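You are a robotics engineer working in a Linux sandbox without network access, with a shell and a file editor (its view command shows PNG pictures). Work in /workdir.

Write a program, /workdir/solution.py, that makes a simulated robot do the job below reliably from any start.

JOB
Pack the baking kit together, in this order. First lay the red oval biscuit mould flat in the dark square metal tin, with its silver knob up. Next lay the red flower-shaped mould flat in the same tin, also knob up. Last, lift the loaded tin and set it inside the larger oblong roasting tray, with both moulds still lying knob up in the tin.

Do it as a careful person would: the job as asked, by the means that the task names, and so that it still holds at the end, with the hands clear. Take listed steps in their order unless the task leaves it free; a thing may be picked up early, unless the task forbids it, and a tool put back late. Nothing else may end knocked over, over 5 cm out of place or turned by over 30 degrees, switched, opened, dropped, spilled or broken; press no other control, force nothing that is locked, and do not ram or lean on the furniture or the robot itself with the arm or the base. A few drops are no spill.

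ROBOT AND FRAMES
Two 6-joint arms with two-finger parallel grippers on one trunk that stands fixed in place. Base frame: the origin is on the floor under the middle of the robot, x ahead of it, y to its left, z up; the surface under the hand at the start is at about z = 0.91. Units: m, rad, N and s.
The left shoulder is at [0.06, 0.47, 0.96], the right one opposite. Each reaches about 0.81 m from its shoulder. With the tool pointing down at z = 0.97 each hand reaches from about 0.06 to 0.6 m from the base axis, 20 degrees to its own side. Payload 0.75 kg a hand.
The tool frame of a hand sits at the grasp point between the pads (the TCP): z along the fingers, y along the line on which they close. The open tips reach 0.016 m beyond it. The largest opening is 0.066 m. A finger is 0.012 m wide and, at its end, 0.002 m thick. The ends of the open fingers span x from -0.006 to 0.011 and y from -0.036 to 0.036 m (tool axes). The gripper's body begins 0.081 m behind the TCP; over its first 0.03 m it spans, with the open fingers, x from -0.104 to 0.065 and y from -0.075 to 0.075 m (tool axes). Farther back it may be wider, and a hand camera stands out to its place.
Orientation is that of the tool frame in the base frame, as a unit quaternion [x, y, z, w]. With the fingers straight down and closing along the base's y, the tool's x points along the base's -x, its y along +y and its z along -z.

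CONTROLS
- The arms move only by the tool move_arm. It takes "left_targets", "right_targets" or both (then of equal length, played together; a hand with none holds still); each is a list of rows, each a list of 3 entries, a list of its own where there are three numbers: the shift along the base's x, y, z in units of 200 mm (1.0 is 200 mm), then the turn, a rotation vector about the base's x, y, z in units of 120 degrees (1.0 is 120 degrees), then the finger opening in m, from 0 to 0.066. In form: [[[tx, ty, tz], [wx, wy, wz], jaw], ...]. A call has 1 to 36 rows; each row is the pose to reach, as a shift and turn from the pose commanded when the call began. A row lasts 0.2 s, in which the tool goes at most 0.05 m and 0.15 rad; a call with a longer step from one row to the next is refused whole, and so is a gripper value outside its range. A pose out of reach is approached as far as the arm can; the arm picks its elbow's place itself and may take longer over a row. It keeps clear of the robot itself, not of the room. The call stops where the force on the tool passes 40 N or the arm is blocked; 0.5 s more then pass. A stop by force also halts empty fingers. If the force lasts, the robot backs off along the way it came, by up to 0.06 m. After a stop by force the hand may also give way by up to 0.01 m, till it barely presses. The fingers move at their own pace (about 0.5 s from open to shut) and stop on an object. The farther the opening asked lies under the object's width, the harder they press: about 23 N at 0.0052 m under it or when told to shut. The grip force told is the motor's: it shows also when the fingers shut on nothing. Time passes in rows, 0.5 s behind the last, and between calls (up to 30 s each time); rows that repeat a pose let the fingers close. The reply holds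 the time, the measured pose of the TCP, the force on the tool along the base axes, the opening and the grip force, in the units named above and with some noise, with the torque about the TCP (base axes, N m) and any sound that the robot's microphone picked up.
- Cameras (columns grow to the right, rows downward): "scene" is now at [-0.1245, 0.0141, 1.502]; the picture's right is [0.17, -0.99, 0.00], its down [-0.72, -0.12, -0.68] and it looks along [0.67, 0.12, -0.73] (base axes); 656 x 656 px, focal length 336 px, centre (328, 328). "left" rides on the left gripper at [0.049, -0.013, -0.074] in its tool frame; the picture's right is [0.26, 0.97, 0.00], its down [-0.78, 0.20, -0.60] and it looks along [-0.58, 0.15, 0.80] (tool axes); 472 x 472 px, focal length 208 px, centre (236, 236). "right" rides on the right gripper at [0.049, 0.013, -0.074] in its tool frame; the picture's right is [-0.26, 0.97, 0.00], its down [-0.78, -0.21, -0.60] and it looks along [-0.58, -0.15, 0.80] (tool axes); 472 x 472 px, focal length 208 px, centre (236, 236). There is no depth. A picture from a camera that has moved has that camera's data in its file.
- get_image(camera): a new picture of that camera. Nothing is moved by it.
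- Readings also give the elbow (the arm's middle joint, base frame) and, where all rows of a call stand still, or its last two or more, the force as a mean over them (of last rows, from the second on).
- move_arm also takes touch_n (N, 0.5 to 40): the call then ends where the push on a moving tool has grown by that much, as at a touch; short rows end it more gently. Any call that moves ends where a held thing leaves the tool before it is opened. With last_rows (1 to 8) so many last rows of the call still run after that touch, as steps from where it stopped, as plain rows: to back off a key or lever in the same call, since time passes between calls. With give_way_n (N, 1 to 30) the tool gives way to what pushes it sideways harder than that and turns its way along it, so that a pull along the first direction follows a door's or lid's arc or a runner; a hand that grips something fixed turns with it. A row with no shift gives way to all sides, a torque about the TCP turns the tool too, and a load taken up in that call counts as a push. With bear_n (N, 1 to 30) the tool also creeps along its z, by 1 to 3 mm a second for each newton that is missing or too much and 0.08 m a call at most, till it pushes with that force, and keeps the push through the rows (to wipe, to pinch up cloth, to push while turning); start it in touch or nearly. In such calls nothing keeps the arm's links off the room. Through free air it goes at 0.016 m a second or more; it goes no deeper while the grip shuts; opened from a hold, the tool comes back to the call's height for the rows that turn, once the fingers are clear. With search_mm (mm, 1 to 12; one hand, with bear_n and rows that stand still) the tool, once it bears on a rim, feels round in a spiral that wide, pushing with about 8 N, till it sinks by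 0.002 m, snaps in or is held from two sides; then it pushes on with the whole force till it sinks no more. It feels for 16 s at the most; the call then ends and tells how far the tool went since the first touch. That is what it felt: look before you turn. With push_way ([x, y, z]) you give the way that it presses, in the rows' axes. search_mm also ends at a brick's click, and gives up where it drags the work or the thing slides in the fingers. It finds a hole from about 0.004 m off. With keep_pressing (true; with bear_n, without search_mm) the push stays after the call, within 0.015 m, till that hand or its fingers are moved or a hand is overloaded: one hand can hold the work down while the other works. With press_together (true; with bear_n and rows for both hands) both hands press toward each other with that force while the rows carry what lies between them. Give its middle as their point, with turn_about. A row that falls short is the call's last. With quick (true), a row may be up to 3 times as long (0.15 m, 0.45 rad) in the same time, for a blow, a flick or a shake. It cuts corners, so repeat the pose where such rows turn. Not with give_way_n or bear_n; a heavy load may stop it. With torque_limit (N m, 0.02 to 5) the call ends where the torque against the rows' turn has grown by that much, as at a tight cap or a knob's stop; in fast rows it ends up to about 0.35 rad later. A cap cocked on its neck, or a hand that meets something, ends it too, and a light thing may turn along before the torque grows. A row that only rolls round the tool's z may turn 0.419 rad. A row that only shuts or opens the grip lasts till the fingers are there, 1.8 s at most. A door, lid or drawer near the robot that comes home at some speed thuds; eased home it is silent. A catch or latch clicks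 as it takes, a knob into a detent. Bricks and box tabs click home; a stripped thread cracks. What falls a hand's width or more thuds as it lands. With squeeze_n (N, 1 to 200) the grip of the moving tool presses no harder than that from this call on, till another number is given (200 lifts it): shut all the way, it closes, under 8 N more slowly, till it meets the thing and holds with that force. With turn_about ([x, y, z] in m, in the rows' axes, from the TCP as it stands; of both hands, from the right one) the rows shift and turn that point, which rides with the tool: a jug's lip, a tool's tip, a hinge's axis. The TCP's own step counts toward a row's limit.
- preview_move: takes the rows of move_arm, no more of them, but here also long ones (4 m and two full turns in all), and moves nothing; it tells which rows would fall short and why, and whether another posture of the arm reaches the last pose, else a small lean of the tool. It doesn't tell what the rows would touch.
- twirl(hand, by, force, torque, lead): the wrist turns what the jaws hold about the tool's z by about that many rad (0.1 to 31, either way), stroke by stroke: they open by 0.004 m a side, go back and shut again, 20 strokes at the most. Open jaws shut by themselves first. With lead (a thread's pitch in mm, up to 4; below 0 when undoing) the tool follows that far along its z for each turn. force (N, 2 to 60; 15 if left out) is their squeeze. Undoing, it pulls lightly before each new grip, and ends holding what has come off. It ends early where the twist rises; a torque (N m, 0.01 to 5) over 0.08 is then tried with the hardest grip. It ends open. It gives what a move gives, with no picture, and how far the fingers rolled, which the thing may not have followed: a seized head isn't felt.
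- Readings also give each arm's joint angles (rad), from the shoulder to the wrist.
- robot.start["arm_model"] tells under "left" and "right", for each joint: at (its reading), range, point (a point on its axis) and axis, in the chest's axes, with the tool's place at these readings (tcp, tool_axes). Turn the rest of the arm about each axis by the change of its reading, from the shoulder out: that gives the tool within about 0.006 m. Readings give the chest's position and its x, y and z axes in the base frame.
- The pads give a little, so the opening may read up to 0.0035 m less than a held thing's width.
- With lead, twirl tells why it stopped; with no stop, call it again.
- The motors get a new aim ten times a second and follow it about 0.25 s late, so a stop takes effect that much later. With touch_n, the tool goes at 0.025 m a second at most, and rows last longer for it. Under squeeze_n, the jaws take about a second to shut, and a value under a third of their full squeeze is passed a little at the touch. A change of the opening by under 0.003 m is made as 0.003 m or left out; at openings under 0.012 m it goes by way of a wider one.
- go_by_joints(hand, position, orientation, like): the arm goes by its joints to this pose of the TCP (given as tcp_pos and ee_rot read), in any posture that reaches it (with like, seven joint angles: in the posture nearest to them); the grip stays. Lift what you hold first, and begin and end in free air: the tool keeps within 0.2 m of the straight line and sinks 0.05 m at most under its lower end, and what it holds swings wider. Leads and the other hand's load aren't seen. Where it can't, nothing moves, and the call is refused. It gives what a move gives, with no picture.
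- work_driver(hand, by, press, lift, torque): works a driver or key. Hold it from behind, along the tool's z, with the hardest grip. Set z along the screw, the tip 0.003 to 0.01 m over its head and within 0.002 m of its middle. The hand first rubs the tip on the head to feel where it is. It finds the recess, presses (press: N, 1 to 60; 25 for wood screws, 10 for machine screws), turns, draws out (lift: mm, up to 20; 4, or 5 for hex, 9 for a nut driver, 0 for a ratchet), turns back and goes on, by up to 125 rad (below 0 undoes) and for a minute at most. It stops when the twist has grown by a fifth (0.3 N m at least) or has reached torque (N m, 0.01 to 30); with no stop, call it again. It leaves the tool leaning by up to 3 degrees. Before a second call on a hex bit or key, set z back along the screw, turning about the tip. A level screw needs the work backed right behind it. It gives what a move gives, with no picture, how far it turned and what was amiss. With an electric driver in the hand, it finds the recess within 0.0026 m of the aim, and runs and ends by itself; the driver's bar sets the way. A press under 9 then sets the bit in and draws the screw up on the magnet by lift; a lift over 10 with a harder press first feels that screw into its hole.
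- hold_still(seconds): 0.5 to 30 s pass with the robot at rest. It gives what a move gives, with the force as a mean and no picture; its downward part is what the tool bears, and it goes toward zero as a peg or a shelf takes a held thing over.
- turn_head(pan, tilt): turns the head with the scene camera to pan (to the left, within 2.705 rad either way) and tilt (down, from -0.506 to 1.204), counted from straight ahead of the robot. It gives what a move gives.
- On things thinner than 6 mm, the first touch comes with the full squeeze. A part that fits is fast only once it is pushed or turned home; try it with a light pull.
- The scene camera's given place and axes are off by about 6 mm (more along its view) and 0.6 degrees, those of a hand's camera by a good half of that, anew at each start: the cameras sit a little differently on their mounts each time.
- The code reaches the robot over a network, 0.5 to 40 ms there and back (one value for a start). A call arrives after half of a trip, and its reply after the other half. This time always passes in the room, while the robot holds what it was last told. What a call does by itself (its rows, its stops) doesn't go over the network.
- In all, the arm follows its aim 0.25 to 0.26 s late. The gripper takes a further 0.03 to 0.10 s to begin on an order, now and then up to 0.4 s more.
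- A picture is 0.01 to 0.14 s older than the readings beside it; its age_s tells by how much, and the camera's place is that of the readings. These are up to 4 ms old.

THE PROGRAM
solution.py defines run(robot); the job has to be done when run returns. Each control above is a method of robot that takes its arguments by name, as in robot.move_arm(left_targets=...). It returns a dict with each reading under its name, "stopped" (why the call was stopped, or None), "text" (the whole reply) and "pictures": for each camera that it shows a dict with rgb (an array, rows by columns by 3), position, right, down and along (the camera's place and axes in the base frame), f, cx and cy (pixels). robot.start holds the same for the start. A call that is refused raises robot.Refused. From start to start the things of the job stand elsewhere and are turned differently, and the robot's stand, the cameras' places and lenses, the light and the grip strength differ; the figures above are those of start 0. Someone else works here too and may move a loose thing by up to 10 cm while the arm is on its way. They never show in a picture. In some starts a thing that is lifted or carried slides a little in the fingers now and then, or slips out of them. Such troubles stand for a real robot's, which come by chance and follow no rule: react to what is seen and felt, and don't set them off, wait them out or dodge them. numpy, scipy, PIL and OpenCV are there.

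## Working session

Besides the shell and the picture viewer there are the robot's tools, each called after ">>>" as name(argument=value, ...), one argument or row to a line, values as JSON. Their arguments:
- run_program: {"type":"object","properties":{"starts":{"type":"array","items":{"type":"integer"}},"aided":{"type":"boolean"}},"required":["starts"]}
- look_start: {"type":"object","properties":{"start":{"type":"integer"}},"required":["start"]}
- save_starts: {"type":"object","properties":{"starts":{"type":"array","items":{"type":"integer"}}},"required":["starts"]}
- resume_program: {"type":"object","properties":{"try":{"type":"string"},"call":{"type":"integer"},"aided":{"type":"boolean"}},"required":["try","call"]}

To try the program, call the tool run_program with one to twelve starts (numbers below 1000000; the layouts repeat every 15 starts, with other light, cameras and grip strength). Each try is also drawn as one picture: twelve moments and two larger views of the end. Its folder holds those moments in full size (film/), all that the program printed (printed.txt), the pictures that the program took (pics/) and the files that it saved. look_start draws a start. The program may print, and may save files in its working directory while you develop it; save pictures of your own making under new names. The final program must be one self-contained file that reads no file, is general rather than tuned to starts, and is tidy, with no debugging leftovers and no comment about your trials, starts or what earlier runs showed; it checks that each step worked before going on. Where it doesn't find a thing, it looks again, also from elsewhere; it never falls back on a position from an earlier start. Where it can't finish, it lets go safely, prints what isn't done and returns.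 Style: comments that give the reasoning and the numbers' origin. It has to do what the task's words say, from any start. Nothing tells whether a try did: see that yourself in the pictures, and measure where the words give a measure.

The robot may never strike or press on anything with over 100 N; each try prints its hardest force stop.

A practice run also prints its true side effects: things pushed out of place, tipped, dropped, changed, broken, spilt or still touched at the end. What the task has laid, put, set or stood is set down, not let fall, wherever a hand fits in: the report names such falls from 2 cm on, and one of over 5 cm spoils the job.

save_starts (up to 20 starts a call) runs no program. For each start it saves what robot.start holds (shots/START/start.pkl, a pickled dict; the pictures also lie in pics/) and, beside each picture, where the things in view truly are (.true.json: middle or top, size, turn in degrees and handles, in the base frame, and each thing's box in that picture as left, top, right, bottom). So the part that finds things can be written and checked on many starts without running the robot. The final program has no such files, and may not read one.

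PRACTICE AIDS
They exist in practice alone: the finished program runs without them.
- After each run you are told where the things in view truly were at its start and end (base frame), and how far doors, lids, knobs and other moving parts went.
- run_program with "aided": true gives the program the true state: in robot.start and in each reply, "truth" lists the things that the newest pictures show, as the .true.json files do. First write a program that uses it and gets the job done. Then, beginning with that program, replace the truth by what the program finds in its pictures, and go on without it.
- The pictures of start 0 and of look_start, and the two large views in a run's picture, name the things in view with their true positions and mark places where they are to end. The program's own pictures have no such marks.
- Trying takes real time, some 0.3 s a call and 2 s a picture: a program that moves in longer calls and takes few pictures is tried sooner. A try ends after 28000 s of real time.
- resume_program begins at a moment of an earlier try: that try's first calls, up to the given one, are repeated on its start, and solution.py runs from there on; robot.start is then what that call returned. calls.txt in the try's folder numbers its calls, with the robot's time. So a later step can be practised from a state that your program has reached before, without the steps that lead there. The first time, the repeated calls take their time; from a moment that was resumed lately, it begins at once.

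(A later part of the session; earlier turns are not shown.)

View /tmp/a.png

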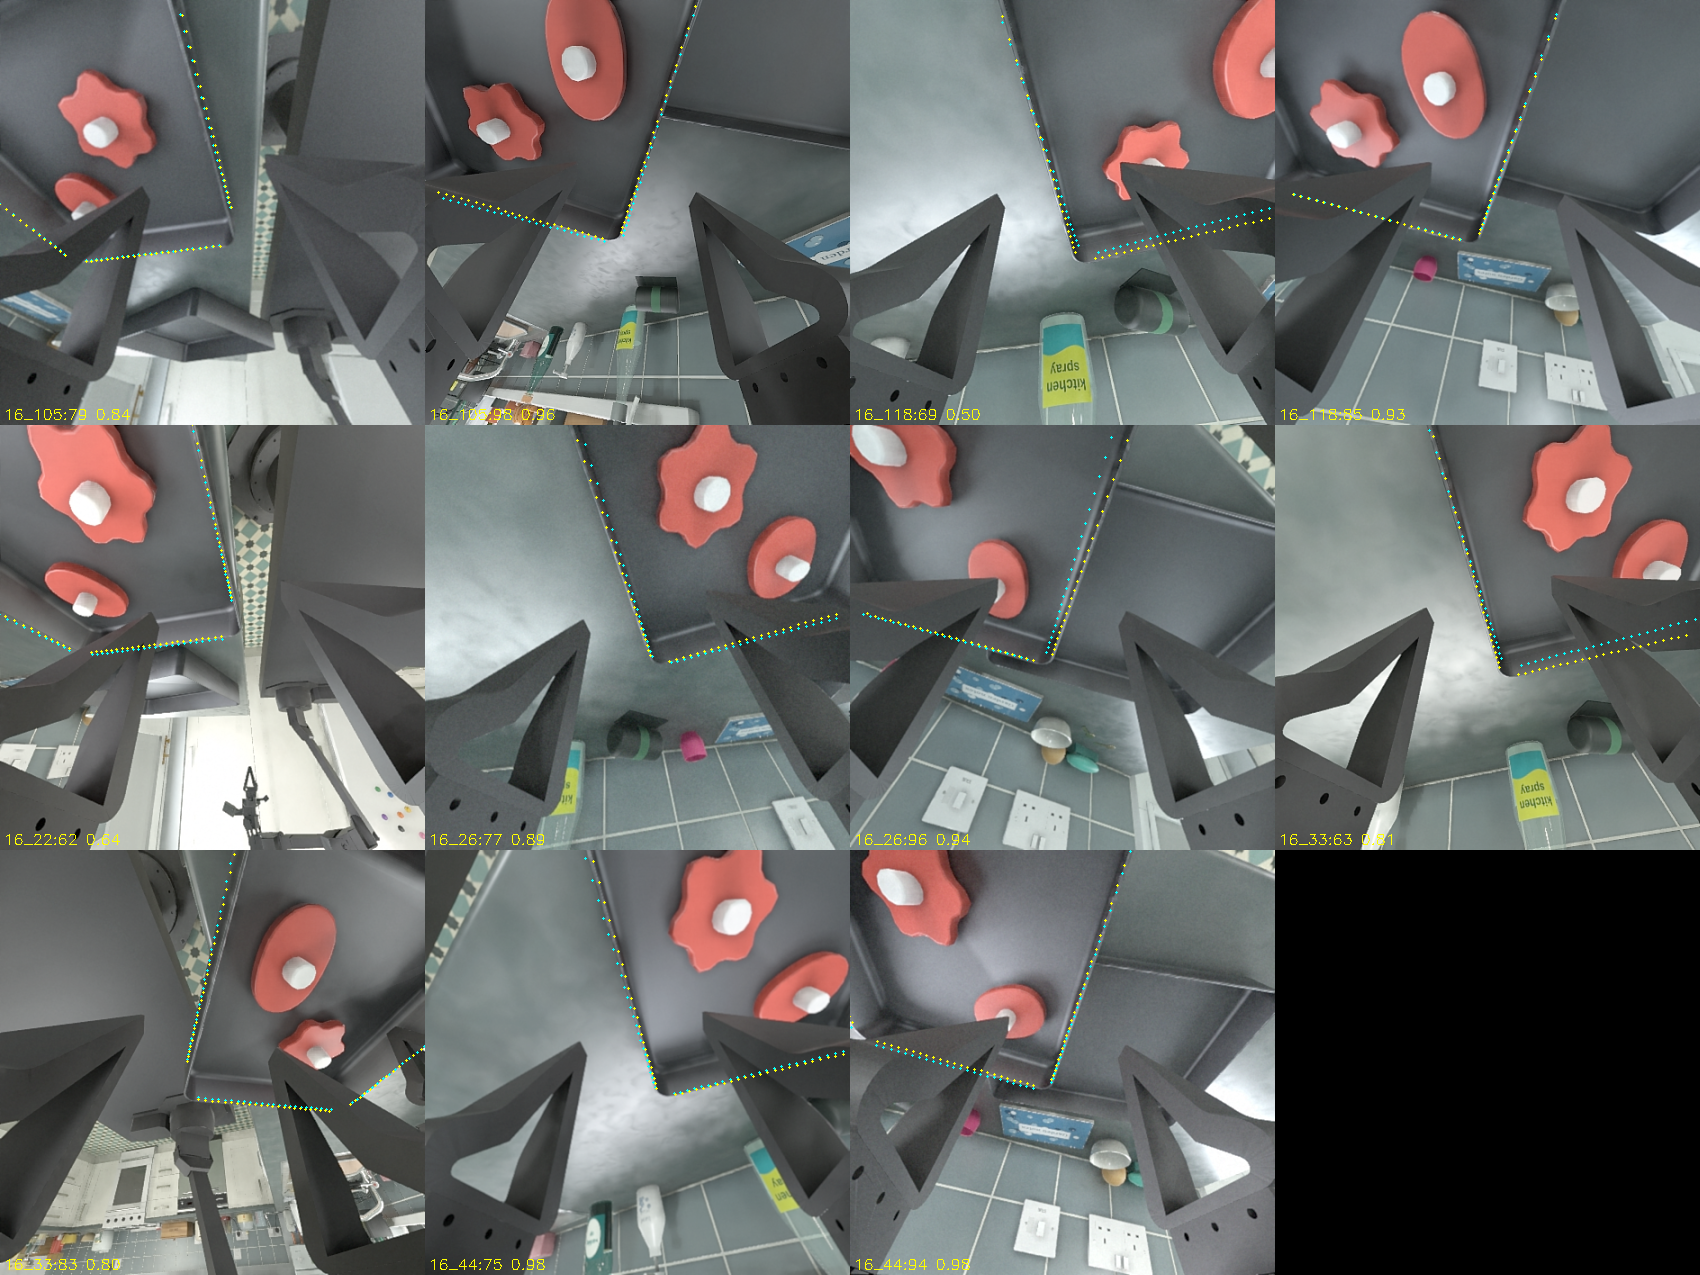

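>>> run_program(
  starts=[200,201,202,203,204,205,206,207,208,209,210,211],
  aided=true,
)

```text
start 200: the program ran to its end; ended at 194 s after 125 calls; force stops 0; side effects: none; picture: runs/017_start200/film.png
truly, at the start (base frame, m): oval biscuit mould middle [0.543, -0.116, 0.925], turned -106.0 degrees; brownie tray top [0.364, -0.268, 0.914], turned 23.0 degrees; flower biscuit mould middle [0.555, -0.224, 0.925], turned 4.0 degrees; brownie tray middle [0.364, -0.268, 0.93], turned 23.0 degrees; roasting tray top [0.421, 0.105, 0.914], turned -90.0 degrees; gate key middle [0.705, 0.336, 0.911], turned -125.0 degrees; bin liner roll middle [0.676, -0.229, 0.938], turned -122.0 degrees; shed key middle [0.731, 0.409, 0.911], turned -70.0 degrees; spray trigger middle [0.74, -0.33, 1.123], turned to -0.0 degrees (shut 0.0, open 22.0); kitchen spray bottle middle [0.74, -0.363, 1.044], turned -90.0 degrees; roasting tray middle [0.421, 0.105, 0.935], turned -90.0 degrees; small white bowl middle [0.72, 0.248, 0.933], turned -90.0 degrees; dog brush middle [0.8, 0.39, 0.935], turned -96.0 degrees
truly, at the end (base frame, m): oval biscuit mould middle [0.466, 0.12, 0.933], turned -138.0 degrees; brownie tray top [0.427, 0.084, 0.918], turned -1.0 degrees; flower biscuit mould middle [0.395, 0.053, 0.933], turned -31.0 degrees; brownie tray middle [0.427, 0.084, 0.934], turned -1.0 degrees; roasting tray top [0.421, 0.105, 0.914], turned -90.0 degrees; window top drawer middle [0.452, -0.639, 0.768], slid to 0.0 (shut 0.0, open 0.42)
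truly, parts that move: spray trigger turns from 0 (shut) to 22 (open) degrees: -0 at the start, -0 to -0 on the way, -0 at the end; window top drawer slides from 0 (shut) to 420 (open) mm: 0 at the start, 0 to 0 on the way, 0 at the end; extractor wall switch turns from -9 (shut) to 9 (open) degrees: -9 at the start, -9 to -9 on the way, -9 at the end; window second drawer slides from 0 (shut) to 420 (open) mm: 0 at the start, 0 to 0 on the way, 0 at the end; soap plunger slides from 0 (shut) to 14 (open) mm: -0 at the start, -0 to -0 on the way, -0 at the end; back door socket right switch turns from -9 (shut) to 9 (open) degrees: -9 at the start, -9 to -9 on the way, -9 at the end; back door socket left switch turns from -9 (shut) to 9 (open) degrees: -9 at the start, -9 to -9 on the way, -9 at the end
12 Setback: a pan has been moved.
125 The kit is packed.

start 201: the program ran to its end; ended at 173 s after 116 calls; force stops 0; side effects: none; picture: runs/017_start201/film.png
truly, at the start (base frame, m): oval biscuit mould middle [0.478, -0.124, 0.925], turned -170.0 degrees; brownie tray top [0.311, -0.266, 0.914], turned -88.0 degrees; flower biscuit mould middle [0.514, -0.34, 0.925], turned -9.0 degrees; brownie tray middle [0.311, -0.266, 0.93], turned -88.0 degrees; roasting tray top [0.405, 0.207, 0.914], turned 12.0 degrees; roasting tray middle [0.405, 0.207, 0.935], turned 12.0 degrees; spray trigger middle [0.74, -0.28, 1.123], turned to -0.0 degrees (shut 0.0, open 22.0); kitchen spray bottle middle [0.74, -0.313, 1.044], turned -90.0 degrees; bin liner roll middle [0.676, -0.179, 0.938], turned -122.0 degrees; window top drawer middle [0.452, -0.589, 0.768], slid to 0.0 (shut 0.0, open 0.42); soap plunger middle [0.744, -0.62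, 1.06], slid to -0.0 (shut 0.0, open 0.014)
truly, at the end (base frame, m): oval biscuit mould middle [0.382, 0.254, 0.933], turned -71.0 degrees; brownie tray top [0.427, 0.217, 0.918], turned 11.0 degrees; flower biscuit mould middle [0.463, 0.196, 0.933], turned 112.0 degrees; brownie tray middle [0.427, 0.217, 0.934], turned 11.0 degrees; roasting tray top [0.405, 0.207, 0.914], turned 12.0 degrees; window top drawer middle [0.452, -0.589, 0.768], slid to 0.0 (shut 0.0, open 0.42)
truly, parts that move: spray trigger turns from 0 (shut) to 22 (open) degrees: -0 at the start, -0 to -0 on the way, -0 at the end; window top drawer slides from 0 (shut) to 420 (open) mm: 0 at the start, 0 to 0 on the way, 0 at the end; soap plunger slides from 0 (shut) to 14 (open) mm: -0 at the start, -0 to -0 on the way, -0 at the end; window second drawer slides from 0 (shut) to 420 (open) mm: 0 at the start, 0 to 0 on the way, 0 at the end; extractor wall switch turns from -9 (shut) to 9 (open) degrees: -9 at the start, -9 to -9 on the way, -9 at the end
116 The kit is packed.

start 202: the program ran to its end; ended at 197 s after 127 calls; force stops 1, the hardest at 42 N; side effects: none; picture: runs/017_start202/film.png
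truly, at the start (base frame, m): oval biscuit mould middle [0.541, -0.158, 0.925], turned -63.0 degrees; brownie tray top [0.342, -0.264, 0.914], turned -176.0 degrees; flower biscuit mould middle [0.523, -0.327, 0.925], turned -26.0 degrees; brownie tray middle [0.342, -0.264, 0.93], turned -176.0 degrees; roasting tray top [0.441, 0.063, 0.914], turned 19.0 degrees; gate key middle [0.705, 0.336, 0.911], turned -125.0 degrees; shed key middle [0.731, 0.409, 0.911], turned -70.0 degrees; roasting tray middle [0.441, 0.063, 0.935], turned 19.0 degrees; bin liner roll middle [0.676, -0.229, 0.938], turned -122.0 degrees; spray trigger middle [0.74, -0.33, 1.123], turned to -0.0 degrees (shut 0.0, open 22.0); small white bowl middle [0.72, 0.248, 0.933], turned -90.0 degrees; kitchen spray bottle middle [0.74, -0.363, 1.044], turned -90.0 degrees; dog brush middle [0.8, 0.39, 0.935], turned -96.0 degrees
truly, at the end (base frame, m): oval biscuit mould middle [0.468, 0.108, 0.933], turned -45.0 degrees; brownie tray top [0.444, 0.068, 0.918], turned -162.0 degrees; flower biscuit mould middle [0.43, 0.026, 0.933], turned 5.0 degrees; brownie tray middle [0.444, 0.068, 0.934], turned -162.0 degrees; roasting tray top [0.441, 0.063, 0.914], turned 19.0 degrees; window top drawer middle [0.452, -0.639, 0.768], slid to 0.0 (shut 0.0, open 0.42)
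truly, parts that move: spray trigger turns from 0 (shut) to 22 (open) degrees: -0 at the start, -0 to -0 on the way, -0 at the end; window top drawer slides from 0 (shut) to 420 (open) mm: 0 at the start, 0 to 0 on the way, 0 at the end; extractor wall switch turns from -9 (shut) to 9 (open) degrees: -9 at the start, -9 to -9 on the way, -9 at the end; soap plunger slides from 0 (shut) to 14 (open) mm: -0 at the start, -0 to -0 on the way, -0 at the end; left cupboard right door turns from 0 (shut) to 100 (open) degrees: 0 at the start, 0 to 0 on the way, 0 at the end
73 Setback: the right arm stopped: stopped in row 5 (right hand): the held thing left the tool; the commanded pose is now the measured one.
127 The kit is packed.

start 203: the program ran to its end; ended at 228 s after 134 calls; force stops 0; side effects: none; picture: runs/017_start203/film.png
truly, at the start (base frame, m): oval biscuit mould middle [0.558, -0.259, 0.925], turned 69.0 degrees; brownie tray top [0.376, -0.302, 0.914], turned -69.0 degrees; flower biscuit mould middle [0.564, -0.405, 0.925], turned -33.0 degrees; brownie tray middle [0.376, -0.302, 0.93], turned -69.0 degrees; roasting tray top [0.35, 0.047, 0.914], turned -178.0 degrees; roasting tray middle [0.35, 0.047, 0.935], turned -178.0 degrees; spray trigger middle [0.74, -0.33, 1.123], turned to -0.0 degrees (shut 0.0, open 22.0)
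truly, at the end (base frame, m): oval biscuit mould middle [0.411, 0.043, 0.933], turned 137.0 degrees; brownie tray top [0.345, 0.052, 0.918], turned 2.0 degrees; flower biscuit mould middle [0.386, -0.013, 0.933], turned 60.0 degrees; brownie tray middle [0.345, 0.052, 0.934], turned 2.0 degrees; roasting tray top [0.35, 0.048, 0.914], turned -178.0 degrees; window top drawer middle [0.452, -0.639, 0.768], slid to 0.0 (shut 0.0, open 0.42)
truly, parts that move: spray trigger turns from 0 (shut) to 22 (open) degrees: -0 at the start, -0 to -0 on the way, -0 at the end; window top drawer slides from 0 (shut) to 420 (open) mm: 0 at the start, 0 to 0 on the way, 0 at the end; soap plunger slides from 0 (shut) to 14 (open) mm: -0 at the start, -0 to -0 on the way, -0 at the end; left cupboard right door turns from 0 (shut) to 100 (open) degrees: 0 at the start, 0 to 0 on the way, 0 at the end
71 Setback: the right arm stopped: stopped in row 10 (right hand): the held thing left the tool; the commanded pose is now the measured one.
90 Setback: the right hand is empty.
134 The kit is packed.

start 204: the program ran to its end; ended at 172 s after 118 calls; force stops 0; side effects: none; picture: runs/017_start204/film.png
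truly, at the start (base frame, m): oval biscuit mould middle [0.553, -0.147, 0.925], turned 112.0 degrees; brownie tray top [0.38, -0.265, 0.914], turned 86.0 degrees; flower biscuit mould middle [0.547, -0.297, 0.925], turned 86.0 degrees; brownie tray middle [0.38, -0.265, 0.93], turned 86.0 degrees; roasting tray top [0.373, 0.178, 0.914], turned -92.0 degrees; roasting tray middle [0.373, 0.178, 0.935], turned -92.0 degrees; gate key middle [0.705, 0.386, 0.911], turned -125.0 degrees; shed key middle [0.731, 0.459, 0.911], turned -70.0 degrees; small white bowl middle [0.72, 0.298, 0.933], turned -90.0 degrees; bin liner roll middle [0.676, -0.179, 0.938], turned -122.0 degrees; dog brush middle [0.8, 0.44, 0.935], turned -96.0 degrees; back door socket left switch middle [0.831, 0.373, 1.109], turned to -9.0 degrees (shut -9.0, open 9.0); back door socket right switch middle [0.831, 0.355, 1.109], turned to -9.0 degrees (shut -9.0, open 9.0)
truly, at the end (base frame, m): oval biscuit mould middle [0.339, 0.194, 0.933], turned -153.0 degrees; brownie tray top [0.379, 0.159, 0.918], turned 179.0 degrees; flower biscuit mould middle [0.412, 0.122, 0.933], turned -168.0 degrees; brownie tray middle [0.379, 0.159, 0.934], turned 179.0 degrees; roasting tray top [0.373, 0.178, 0.914], turned -92.0 degrees; window top drawer middle [0.452, -0.589, 0.768], slid to 0.0 (shut 0.0, open 0.42)
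truly, parts that move: back door socket left switch turns from -9 (shut) to 9 (open) degrees: -9 at the start, -9 to -9 on the way, -9 at the end; back door socket right switch turns from -9 (shut) to 9 (open) degrees: -9 at the start, -9 to -9 on the way, -9 at the end; window top drawer slides from 0 (shut) to 420 (open) mm: 0 at the start, 0 to 0 on the way, 0 at the end; spray trigger turns from 0 (shut) to 22 (open) degrees: -0 at the start, -0 to -0 on the way, -0 at the end; extractor wall switch turns from -9 (shut) to 9 (open) degrees: -9 at the start, -9 to -9 on the way, -9 at the end; soap plunger slides from 0 (shut) to 14 (open) mm: -0 at the start, -0 to -0 on the way, -0 at the end; left cupboard right door turns from 0 (shut) to 100 (open) degrees: 0 at the start, 0 to 0 on the way, 0 at the end
118 The kit is packed.

start 205: the program ran to its end; ended at 191 s after 123 calls; force stops 0; side effects: none; picture: runs/017_start205/film.png
truly, at the start (base frame, m): oval biscuit mould middle [0.552, -0.148, 0.925], turned -8.0 degrees; brownie tray top [0.331, -0.254, 0.914], turned 166.0 degrees; flower biscuit mould middle [0.537, -0.317, 0.925], turned 23.0 degrees; brownie tray middle [0.331, -0.254, 0.93], turned 166.0 degrees; roasting tray top [0.367, 0.089, 0.914], turned -84.0 degrees; roasting tray middle [0.367, 0.089, 0.935], turned -84.0 degrees; spray trigger middle [0.74, -0.28, 1.123], turned to -0.0 degrees (shut 0.0, open 22.0); kitchen spray bottle middle [0.74, -0.313, 1.044], turned -90.0 degrees; bin liner roll middle [0.676, -0.179, 0.938], turned -122.0 degrees; window top drawer middle [0.452, -0.589, 0.768], slid to 0.0 (shut 0.0, open 0.42)
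truly, at the end (base frame, m): oval biscuit mould middle [0.401, 0.153, 0.933], turned 19.0 degrees; brownie tray top [0.365, 0.106, 0.918], turned -176.0 degrees; flower biscuit mould middle [0.341, 0.084, 0.933], turned 64.0 degrees; brownie tray middle [0.365, 0.106, 0.934], turned -176.0 degrees; roasting tray top [0.367, 0.089, 0.914], turned -84.0 degrees; window top drawer middle [0.452, -0.589, 0.768], slid to 0.0 (shut 0.0, open 0.42)
truly, parts that move: spray trigger turns from 0 (shut) to 22 (open) degrees: -0 at the start, -0 to -0 on the way, -0 at the end; window top drawer slides from 0 (shut) to 420 (open) mm: 0 at the start, 0 to 0 on the way, 0 at the end; soap plunger slides from 0 (shut) to 14 (open) mm: -0 at the start, -0 to -0 on the way, -0 at the end; window second drawer slides from 0 (shut) to 420 (open) mm: 0 at the start, 0 to 0 on the way, 0 at the end
14 Setback: the oval mould has been moved.
82 Setback: the right arm stopped: stopped in row 5 (right hand): the held thing left the tool; the commanded pose is now the measured one.
123 The kit is packed.

start 206: the program ran to its end; ended at 172 s after 112 calls; force stops 0; side effects: none; picture: runs/017_start206/film.png
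truly, at the start (base frame, m): oval biscuit mould middle [0.521, -0.095, 0.925], turned -159.0 degrees; brownie tray top [0.328, -0.188, 0.914], turned -158.0 degrees; flower biscuit mould middle [0.513, -0.407, 0.925], turned 28.0 degrees; brownie tray middle [0.328, -0.188, 0.93], turned -158.0 degrees; roasting tray top [0.394, 0.162, 0.914], turned 109.0 degrees; roasting tray middle [0.394, 0.162, 0.935], turned 109.0 degrees; bin liner roll middle [0.676, -0.229, 0.938], turned -122.0 degrees; spray trigger middle [0.74, -0.33, 1.123], turned to -0.0 degrees (shut 0.0, open 22.0)
truly, at the end (base frame, m): oval biscuit mould middle [0.428, 0.188, 0.933], turned -154.0 degrees; brownie tray top [0.396, 0.143, 0.918], turned -161.0 degrees; flower biscuit mould middle [0.385, 0.105, 0.933], turned 62.0 degrees; brownie tray middle [0.396, 0.143, 0.934], turned -161.0 degrees; roasting tray top [0.394, 0.162, 0.914], turned 109.0 degrees; window top drawer middle [0.452, -0.639, 0.768], slid to 0.0 (shut 0.0, open 0.42)
truly, parts that move: spray trigger turns from 0 (shut) to 22 (open) degrees: -0 at the start, -0 to -0 on the way, -0 at the end; window top drawer slides from 0 (shut) to 420 (open) mm: 0 at the start, 0 to 0 on the way, 0 at the end; extractor wall switch turns from -9 (shut) to 9 (open) degrees: -9 at the start, -9 to -9 on the way, -9 at the end; left cupboard right door turns from 0 (shut) to 100 (open) degrees: 0 at the start, 0 to 0 on the way, 0 at the end; soap plunger slides from 0 (shut) to 14 (open) mm: -0 at the start, -0 to -0 on the way, -0 at the end; window second drawer slides from 0 (shut) to 420 (open) mm: 0 at the start, 0 to 0 on the way, 0 at the end; left cupboard left door turns from 0 (shut) to 100 (open) degrees: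 0 at the start, 0 to 0 on the way, 0 at the end
112 The kit is packed.

start 207: the program ran to its end; ended at 174 s after 120 calls; force stops 0; side effects: none; picture: runs/017_start207/film.png
truly, at the start (base frame, m): oval biscuit mould middle [0.557, -0.149, 0.925], turned 130.0 degrees; brownie tray top [0.384, -0.316, 0.914], turned -2.0 degrees; flower biscuit mould middle [0.575, -0.412, 0.925], turned -107.0 degrees; brownie tray middle [0.384, -0.316, 0.93], turned -2.0 degrees; roasting tray top [0.415, 0.118, 0.914], turned 51.0 degrees; gate key middle [0.705, 0.336, 0.911], turned -125.0 degrees; shed key middle [0.731, 0.409, 0.911], turned -70.0 degrees; roasting tray middle [0.415, 0.118, 0.935], turned 51.0 degrees; bin liner roll middle [0.676, -0.229, 0.938], turned -122.0 degrees; small white bowl middle [0.72, 0.248, 0.933], turned -90.0 degrees; spray trigger middle [0.74, -0.33, 1.123], turned to -0.0 degrees (shut 0.0, open 22.0); dog brush middle [0.8, 0.39, 0.935], turned -96.0 degrees
truly, at the end (base frame, m): oval biscuit mould middle [0.408, 0.159, 0.933], turned 177.0 degrees; brownie tray top [0.41, 0.104, 0.918], turned 51.0 degrees; flower biscuit mould middle [0.419, 0.059, 0.933], turned -42.0 degrees; brownie tray middle [0.41, 0.104, 0.934], turned 51.0 degrees; roasting tray top [0.415, 0.118, 0.914], turned 51.0 degrees; window top drawer middle [0.452, -0.639, 0.768], slid to 0.0 (shut 0.0, open 0.42)
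truly, parts that move: spray trigger turns from 0 (shut) to 22 (open) degrees: -0 at the start, -0 to -0 on the way, -0 at the end; window top drawer slides from 0 (shut) to 420 (open) mm: 0 at the start, 0 to 0 on the way, 0 at the end; extractor wall switch turns from -9 (shut) to 9 (open) degrees: -9 at the start, -9 to -9 on the way, -9 at the end; soap plunger slides from 0 (shut) to 14 (open) mm: -0 at the start, -0 to -0 on the way, -0 at the end; back door socket right switch turns from -9 (shut) to 9 (open) degrees: -9 at the start, -9 to -9 on the way, -9 at the end; back door socket left switch turns from -9 (shut) to 9 (open) degrees: -9 at the start, -9 to -9 on the way, -9 at the end
120 The kit is packed.

start 208: the program ran to its end; ended at 177 s after 118 calls; force stops 0; side effects: none; picture: runs/017_start208/film.png
truly, at the start (base frame, m): oval biscuit mould middle [0.572, 0.017, 0.925], turned -109.0 degrees; brownie tray top [0.43, -0.159, 0.914], turned -172.0 degrees; flower biscuit mould middle [0.592, -0.252, 0.925], turned -102.0 degrees; brownie tray middle [0.43, -0.159, 0.93], turned -172.0 degrees; roasting tray top [0.33, 0.169, 0.914], turned 91.0 degrees; roasting tray middle [0.33, 0.169, 0.935], turned 91.0 degrees; bin liner roll middle [0.676, -0.129, 0.938], turned -122.0 degrees; spray trigger middle [0.74, -0.23, 1.123], turned to -0.0 degrees (shut 0.0, open 22.0); kitchen spray bottle middle [0.74, -0.263, 1.044], turned -90.0 degrees
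truly, at the end (base frame, m): oval biscuit mould middle [0.306, 0.189, 0.933], turned -148.0 degrees; brownie tray top [0.328, 0.15, 0.918], turned -178.0 degrees; flower biscuit mould middle [0.364, 0.118, 0.933], turned -95.0 degrees; brownie tray middle [0.328, 0.15, 0.934], turned -178.0 degrees; roasting tray top [0.33, 0.169, 0.914], turned 91.0 degrees; window top drawer middle [0.452, -0.539, 0.768], slid to 0.0 (shut 0.0, open 0.42)
truly, parts that move: spray trigger turns from 0 (shut) to 22 (open) degrees: -0 at the start, -0 to -0 on the way, -0 at the end; window top drawer slides from 0 (shut) to 420 (open) mm: 0 at the start, 0 to 0 on the way, 0 at the end; extractor wall switch turns from -9 (shut) to 9 (open) degrees: -9 at the start, -9 to -9 on the way, -9 at the end; soap plunger slides from 0 (shut) to 14 (open) mm: -0 at the start, -0 to -0 on the way, -0 at the end; window second drawer slides from 0 (shut) to 420 (open) mm: 0 at the start, 0 to 0 on the way, 0 at the end
118 The kit is packed.

start 209: the program ran to its end; ended at 171 s after 111 calls; force stops 0; side effects: none; picture: runs/017_start209/film.png
truly, at the start (base frame, m): oval biscuit mould middle [0.55, -0.13, 0.925], turned -90.0 degrees; brownie tray top [0.341, -0.184, 0.914], turned 63.0 degrees; flower biscuit mould middle [0.545, -0.278, 0.925], turned 108.0 degrees; brownie tray middle [0.341, -0.184, 0.93], turned 63.0 degrees; roasting tray top [0.452, 0.154, 0.914], turned -81.0 degrees; roasting tray middle [0.452, 0.154, 0.935], turned -81.0 degrees
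truly, at the end (base frame, m): oval biscuit mould middle [0.482, 0.182, 0.933], turned -45.0 degrees; brownie tray top [0.455, 0.138, 0.918], turned 99.0 degrees; flower biscuit mould middle [0.43, 0.11, 0.933], turned 171.0 degrees; brownie tray middle [0.455, 0.138, 0.934], turned 99.0 degrees; roasting tray top [0.452, 0.154, 0.914], turned -81.0 degrees; window top drawer middle [0.452, -0.589, 0.768], slid to 0.0 (shut 0.0, open 0.42)
truly, parts that move: window top drawer slides from 0 (shut) to 420 (open) mm: 0 at the start, 0 to 0 on the way, 0 at the end; spray trigger turns from 0 (shut) to 22 (open) degrees: -0 at the start, -0 to -0 on the way, -0 at the end; extractor wall switch turns from -9 (shut) to 9 (open) degrees: -9 at the start, -9 to -9 on the way, -9 at the end; soap plunger slides from 0 (shut) to 14 (open) mm: -0 at the start, -0 to -0 on the way, -0 at the end; left cupboard right door turns from 0 (shut) to 100 (open) degrees: 0 at the start, 0 to 0 on the way, 0 at the end; back door socket right switch turns from -9 (shut) to 9 (open) degrees: -9 at the start, -9 to -9 on the way, -9 at the end; back door socket left switch turns from -9 (shut) to 9 (open) degrees: -9 at the start, -9 to -9 on the way, -9 at the end
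111 The kit is packed.

start 210: the program ran to its end; ended at 190 s after 124 calls; force stops 0; side effects: none; picture: runs/017_start210/film.png
truly, at the start (base frame, m): oval biscuit mould middle [0.58, -0.007, 0.925], turned 123.0 degrees; brownie tray top [0.372, -0.155, 0.914], turned -82.0 degrees; flower biscuit mould middle [0.561, -0.224, 0.925], turned 77.0 degrees; brownie tray middle [0.372, -0.155, 0.93], turned -82.0 degrees; roasting tray top [0.38, 0.277, 0.914], turned 39.0 degrees; roasting tray middle [0.38, 0.277, 0.935], turned 39.0 degrees; bin liner roll middle [0.676, -0.129, 0.938], turned -122.0 degrees; spray trigger middle [0.74, -0.23, 1.123], turned to -0.0 degrees (shut 0.0, open 22.0); kitchen spray bottle middle [0.74, -0.263, 1.044], turned -90.0 degrees
truly, at the end (base frame, m): oval biscuit mould middle [0.38, 0.325, 0.933], turned 145.0 degrees; brownie tray top [0.375, 0.27, 0.918], turned -50.0 degrees; flower biscuit mould middle [0.368, 0.227, 0.933], turned 126.0 degrees; brownie tray middle [0.375, 0.27, 0.934], turned -50.0 degrees; roasting tray top [0.38, 0.277, 0.914], turned 39.0 degrees; roasting tray middle [0.38, 0.277, 0.935], turned 39.0 degrees; window top drawer middle [0.452, -0.539, 0.768], slid to 0.0 (shut 0.0, open 0.42)
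truly, parts that move: spray trigger turns from 0 (shut) to 22 (open) degrees: -0 at the start, -0 to -0 on the way, -0 at the end; window top drawer slides from 0 (shut) to 420 (open) mm: 0 at the start, 0 to 0 on the way, 0 at the end; extractor wall switch turns from -9 (shut) to 9 (open) degrees: -9 at the start, -9 to -9 on the way, -9 at the end; soap plunger slides from 0 (shut) to 14 (open) mm: -0 at the start, -0 to -0 on the way, -0 at the end; left cupboard right door turns from 0 (shut) to 100 (open) degrees: 0 at the start, 0 to 0 on the way, 0 at the end
124 The kit is packed.

start 211: the program ran to its end; ended at 145 s after 92 calls; force stops 0; side effects: none; picture: runs/017_start211/film.png
truly, at the start (base frame, m): oval biscuit mould middle [0.569, -0.071, 0.925], turned 107.0 degrees; brownie tray top [0.324, -0.232, 0.914], turned 170.0 degrees; flower biscuit mould middle [0.553, -0.386, 0.925], turned 163.0 degrees; brownie tray middle [0.324, -0.232, 0.93], turned 170.0 degrees; roasting tray top [0.373, 0.105, 0.914], turned 96.0 degrees; roasting tray middle [0.373, 0.105, 0.935], turned 96.0 degrees; bin liner roll middle [0.676, -0.179, 0.938], turned -122.0 degrees; spray trigger middle [0.74, -0.28, 1.123], turned to -0.0 degrees (shut 0.0, open 22.0); kitchen spray bottle middle [0.74, -0.313, 1.044], turned -90.0 degrees
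truly, at the end (base frame, m): oval biscuit mould middle [0.416, 0.157, 0.933], turned 113.0 degrees; brownie tray top [0.379, 0.124, 0.918], turned -175.0 degrees; flower biscuit mould middle [0.348, 0.085, 0.933], turned -150.0 degrees; brownie tray middle [0.379, 0.124, 0.934], turned -175.0 degrees; roasting tray top [0.373, 0.105, 0.914], turned 96.0 degrees; window top drawer middle [0.452, -0.589, 0.768], slid to 0.0 (shut 0.0, open 0.42)
truly, parts that move: spray trigger turns from 0 (shut) to 22 (open) degrees: -0 at the start, -0 to -0 on the way, -0 at the end; window top drawer slides from 0 (shut) to 420 (open) mm: 0 at the start, 0 to 0 on the way, 0 at the end; extractor wall switch turns from -9 (shut) to 9 (open) degrees: -9 at the start, -9 to -9 on the way, -9 at the end; soap plunger slides from 0 (shut) to 14 (open) mm: -0 at the start, -0 to -0 on the way, -0 at the end
92 The kit is packed.
```

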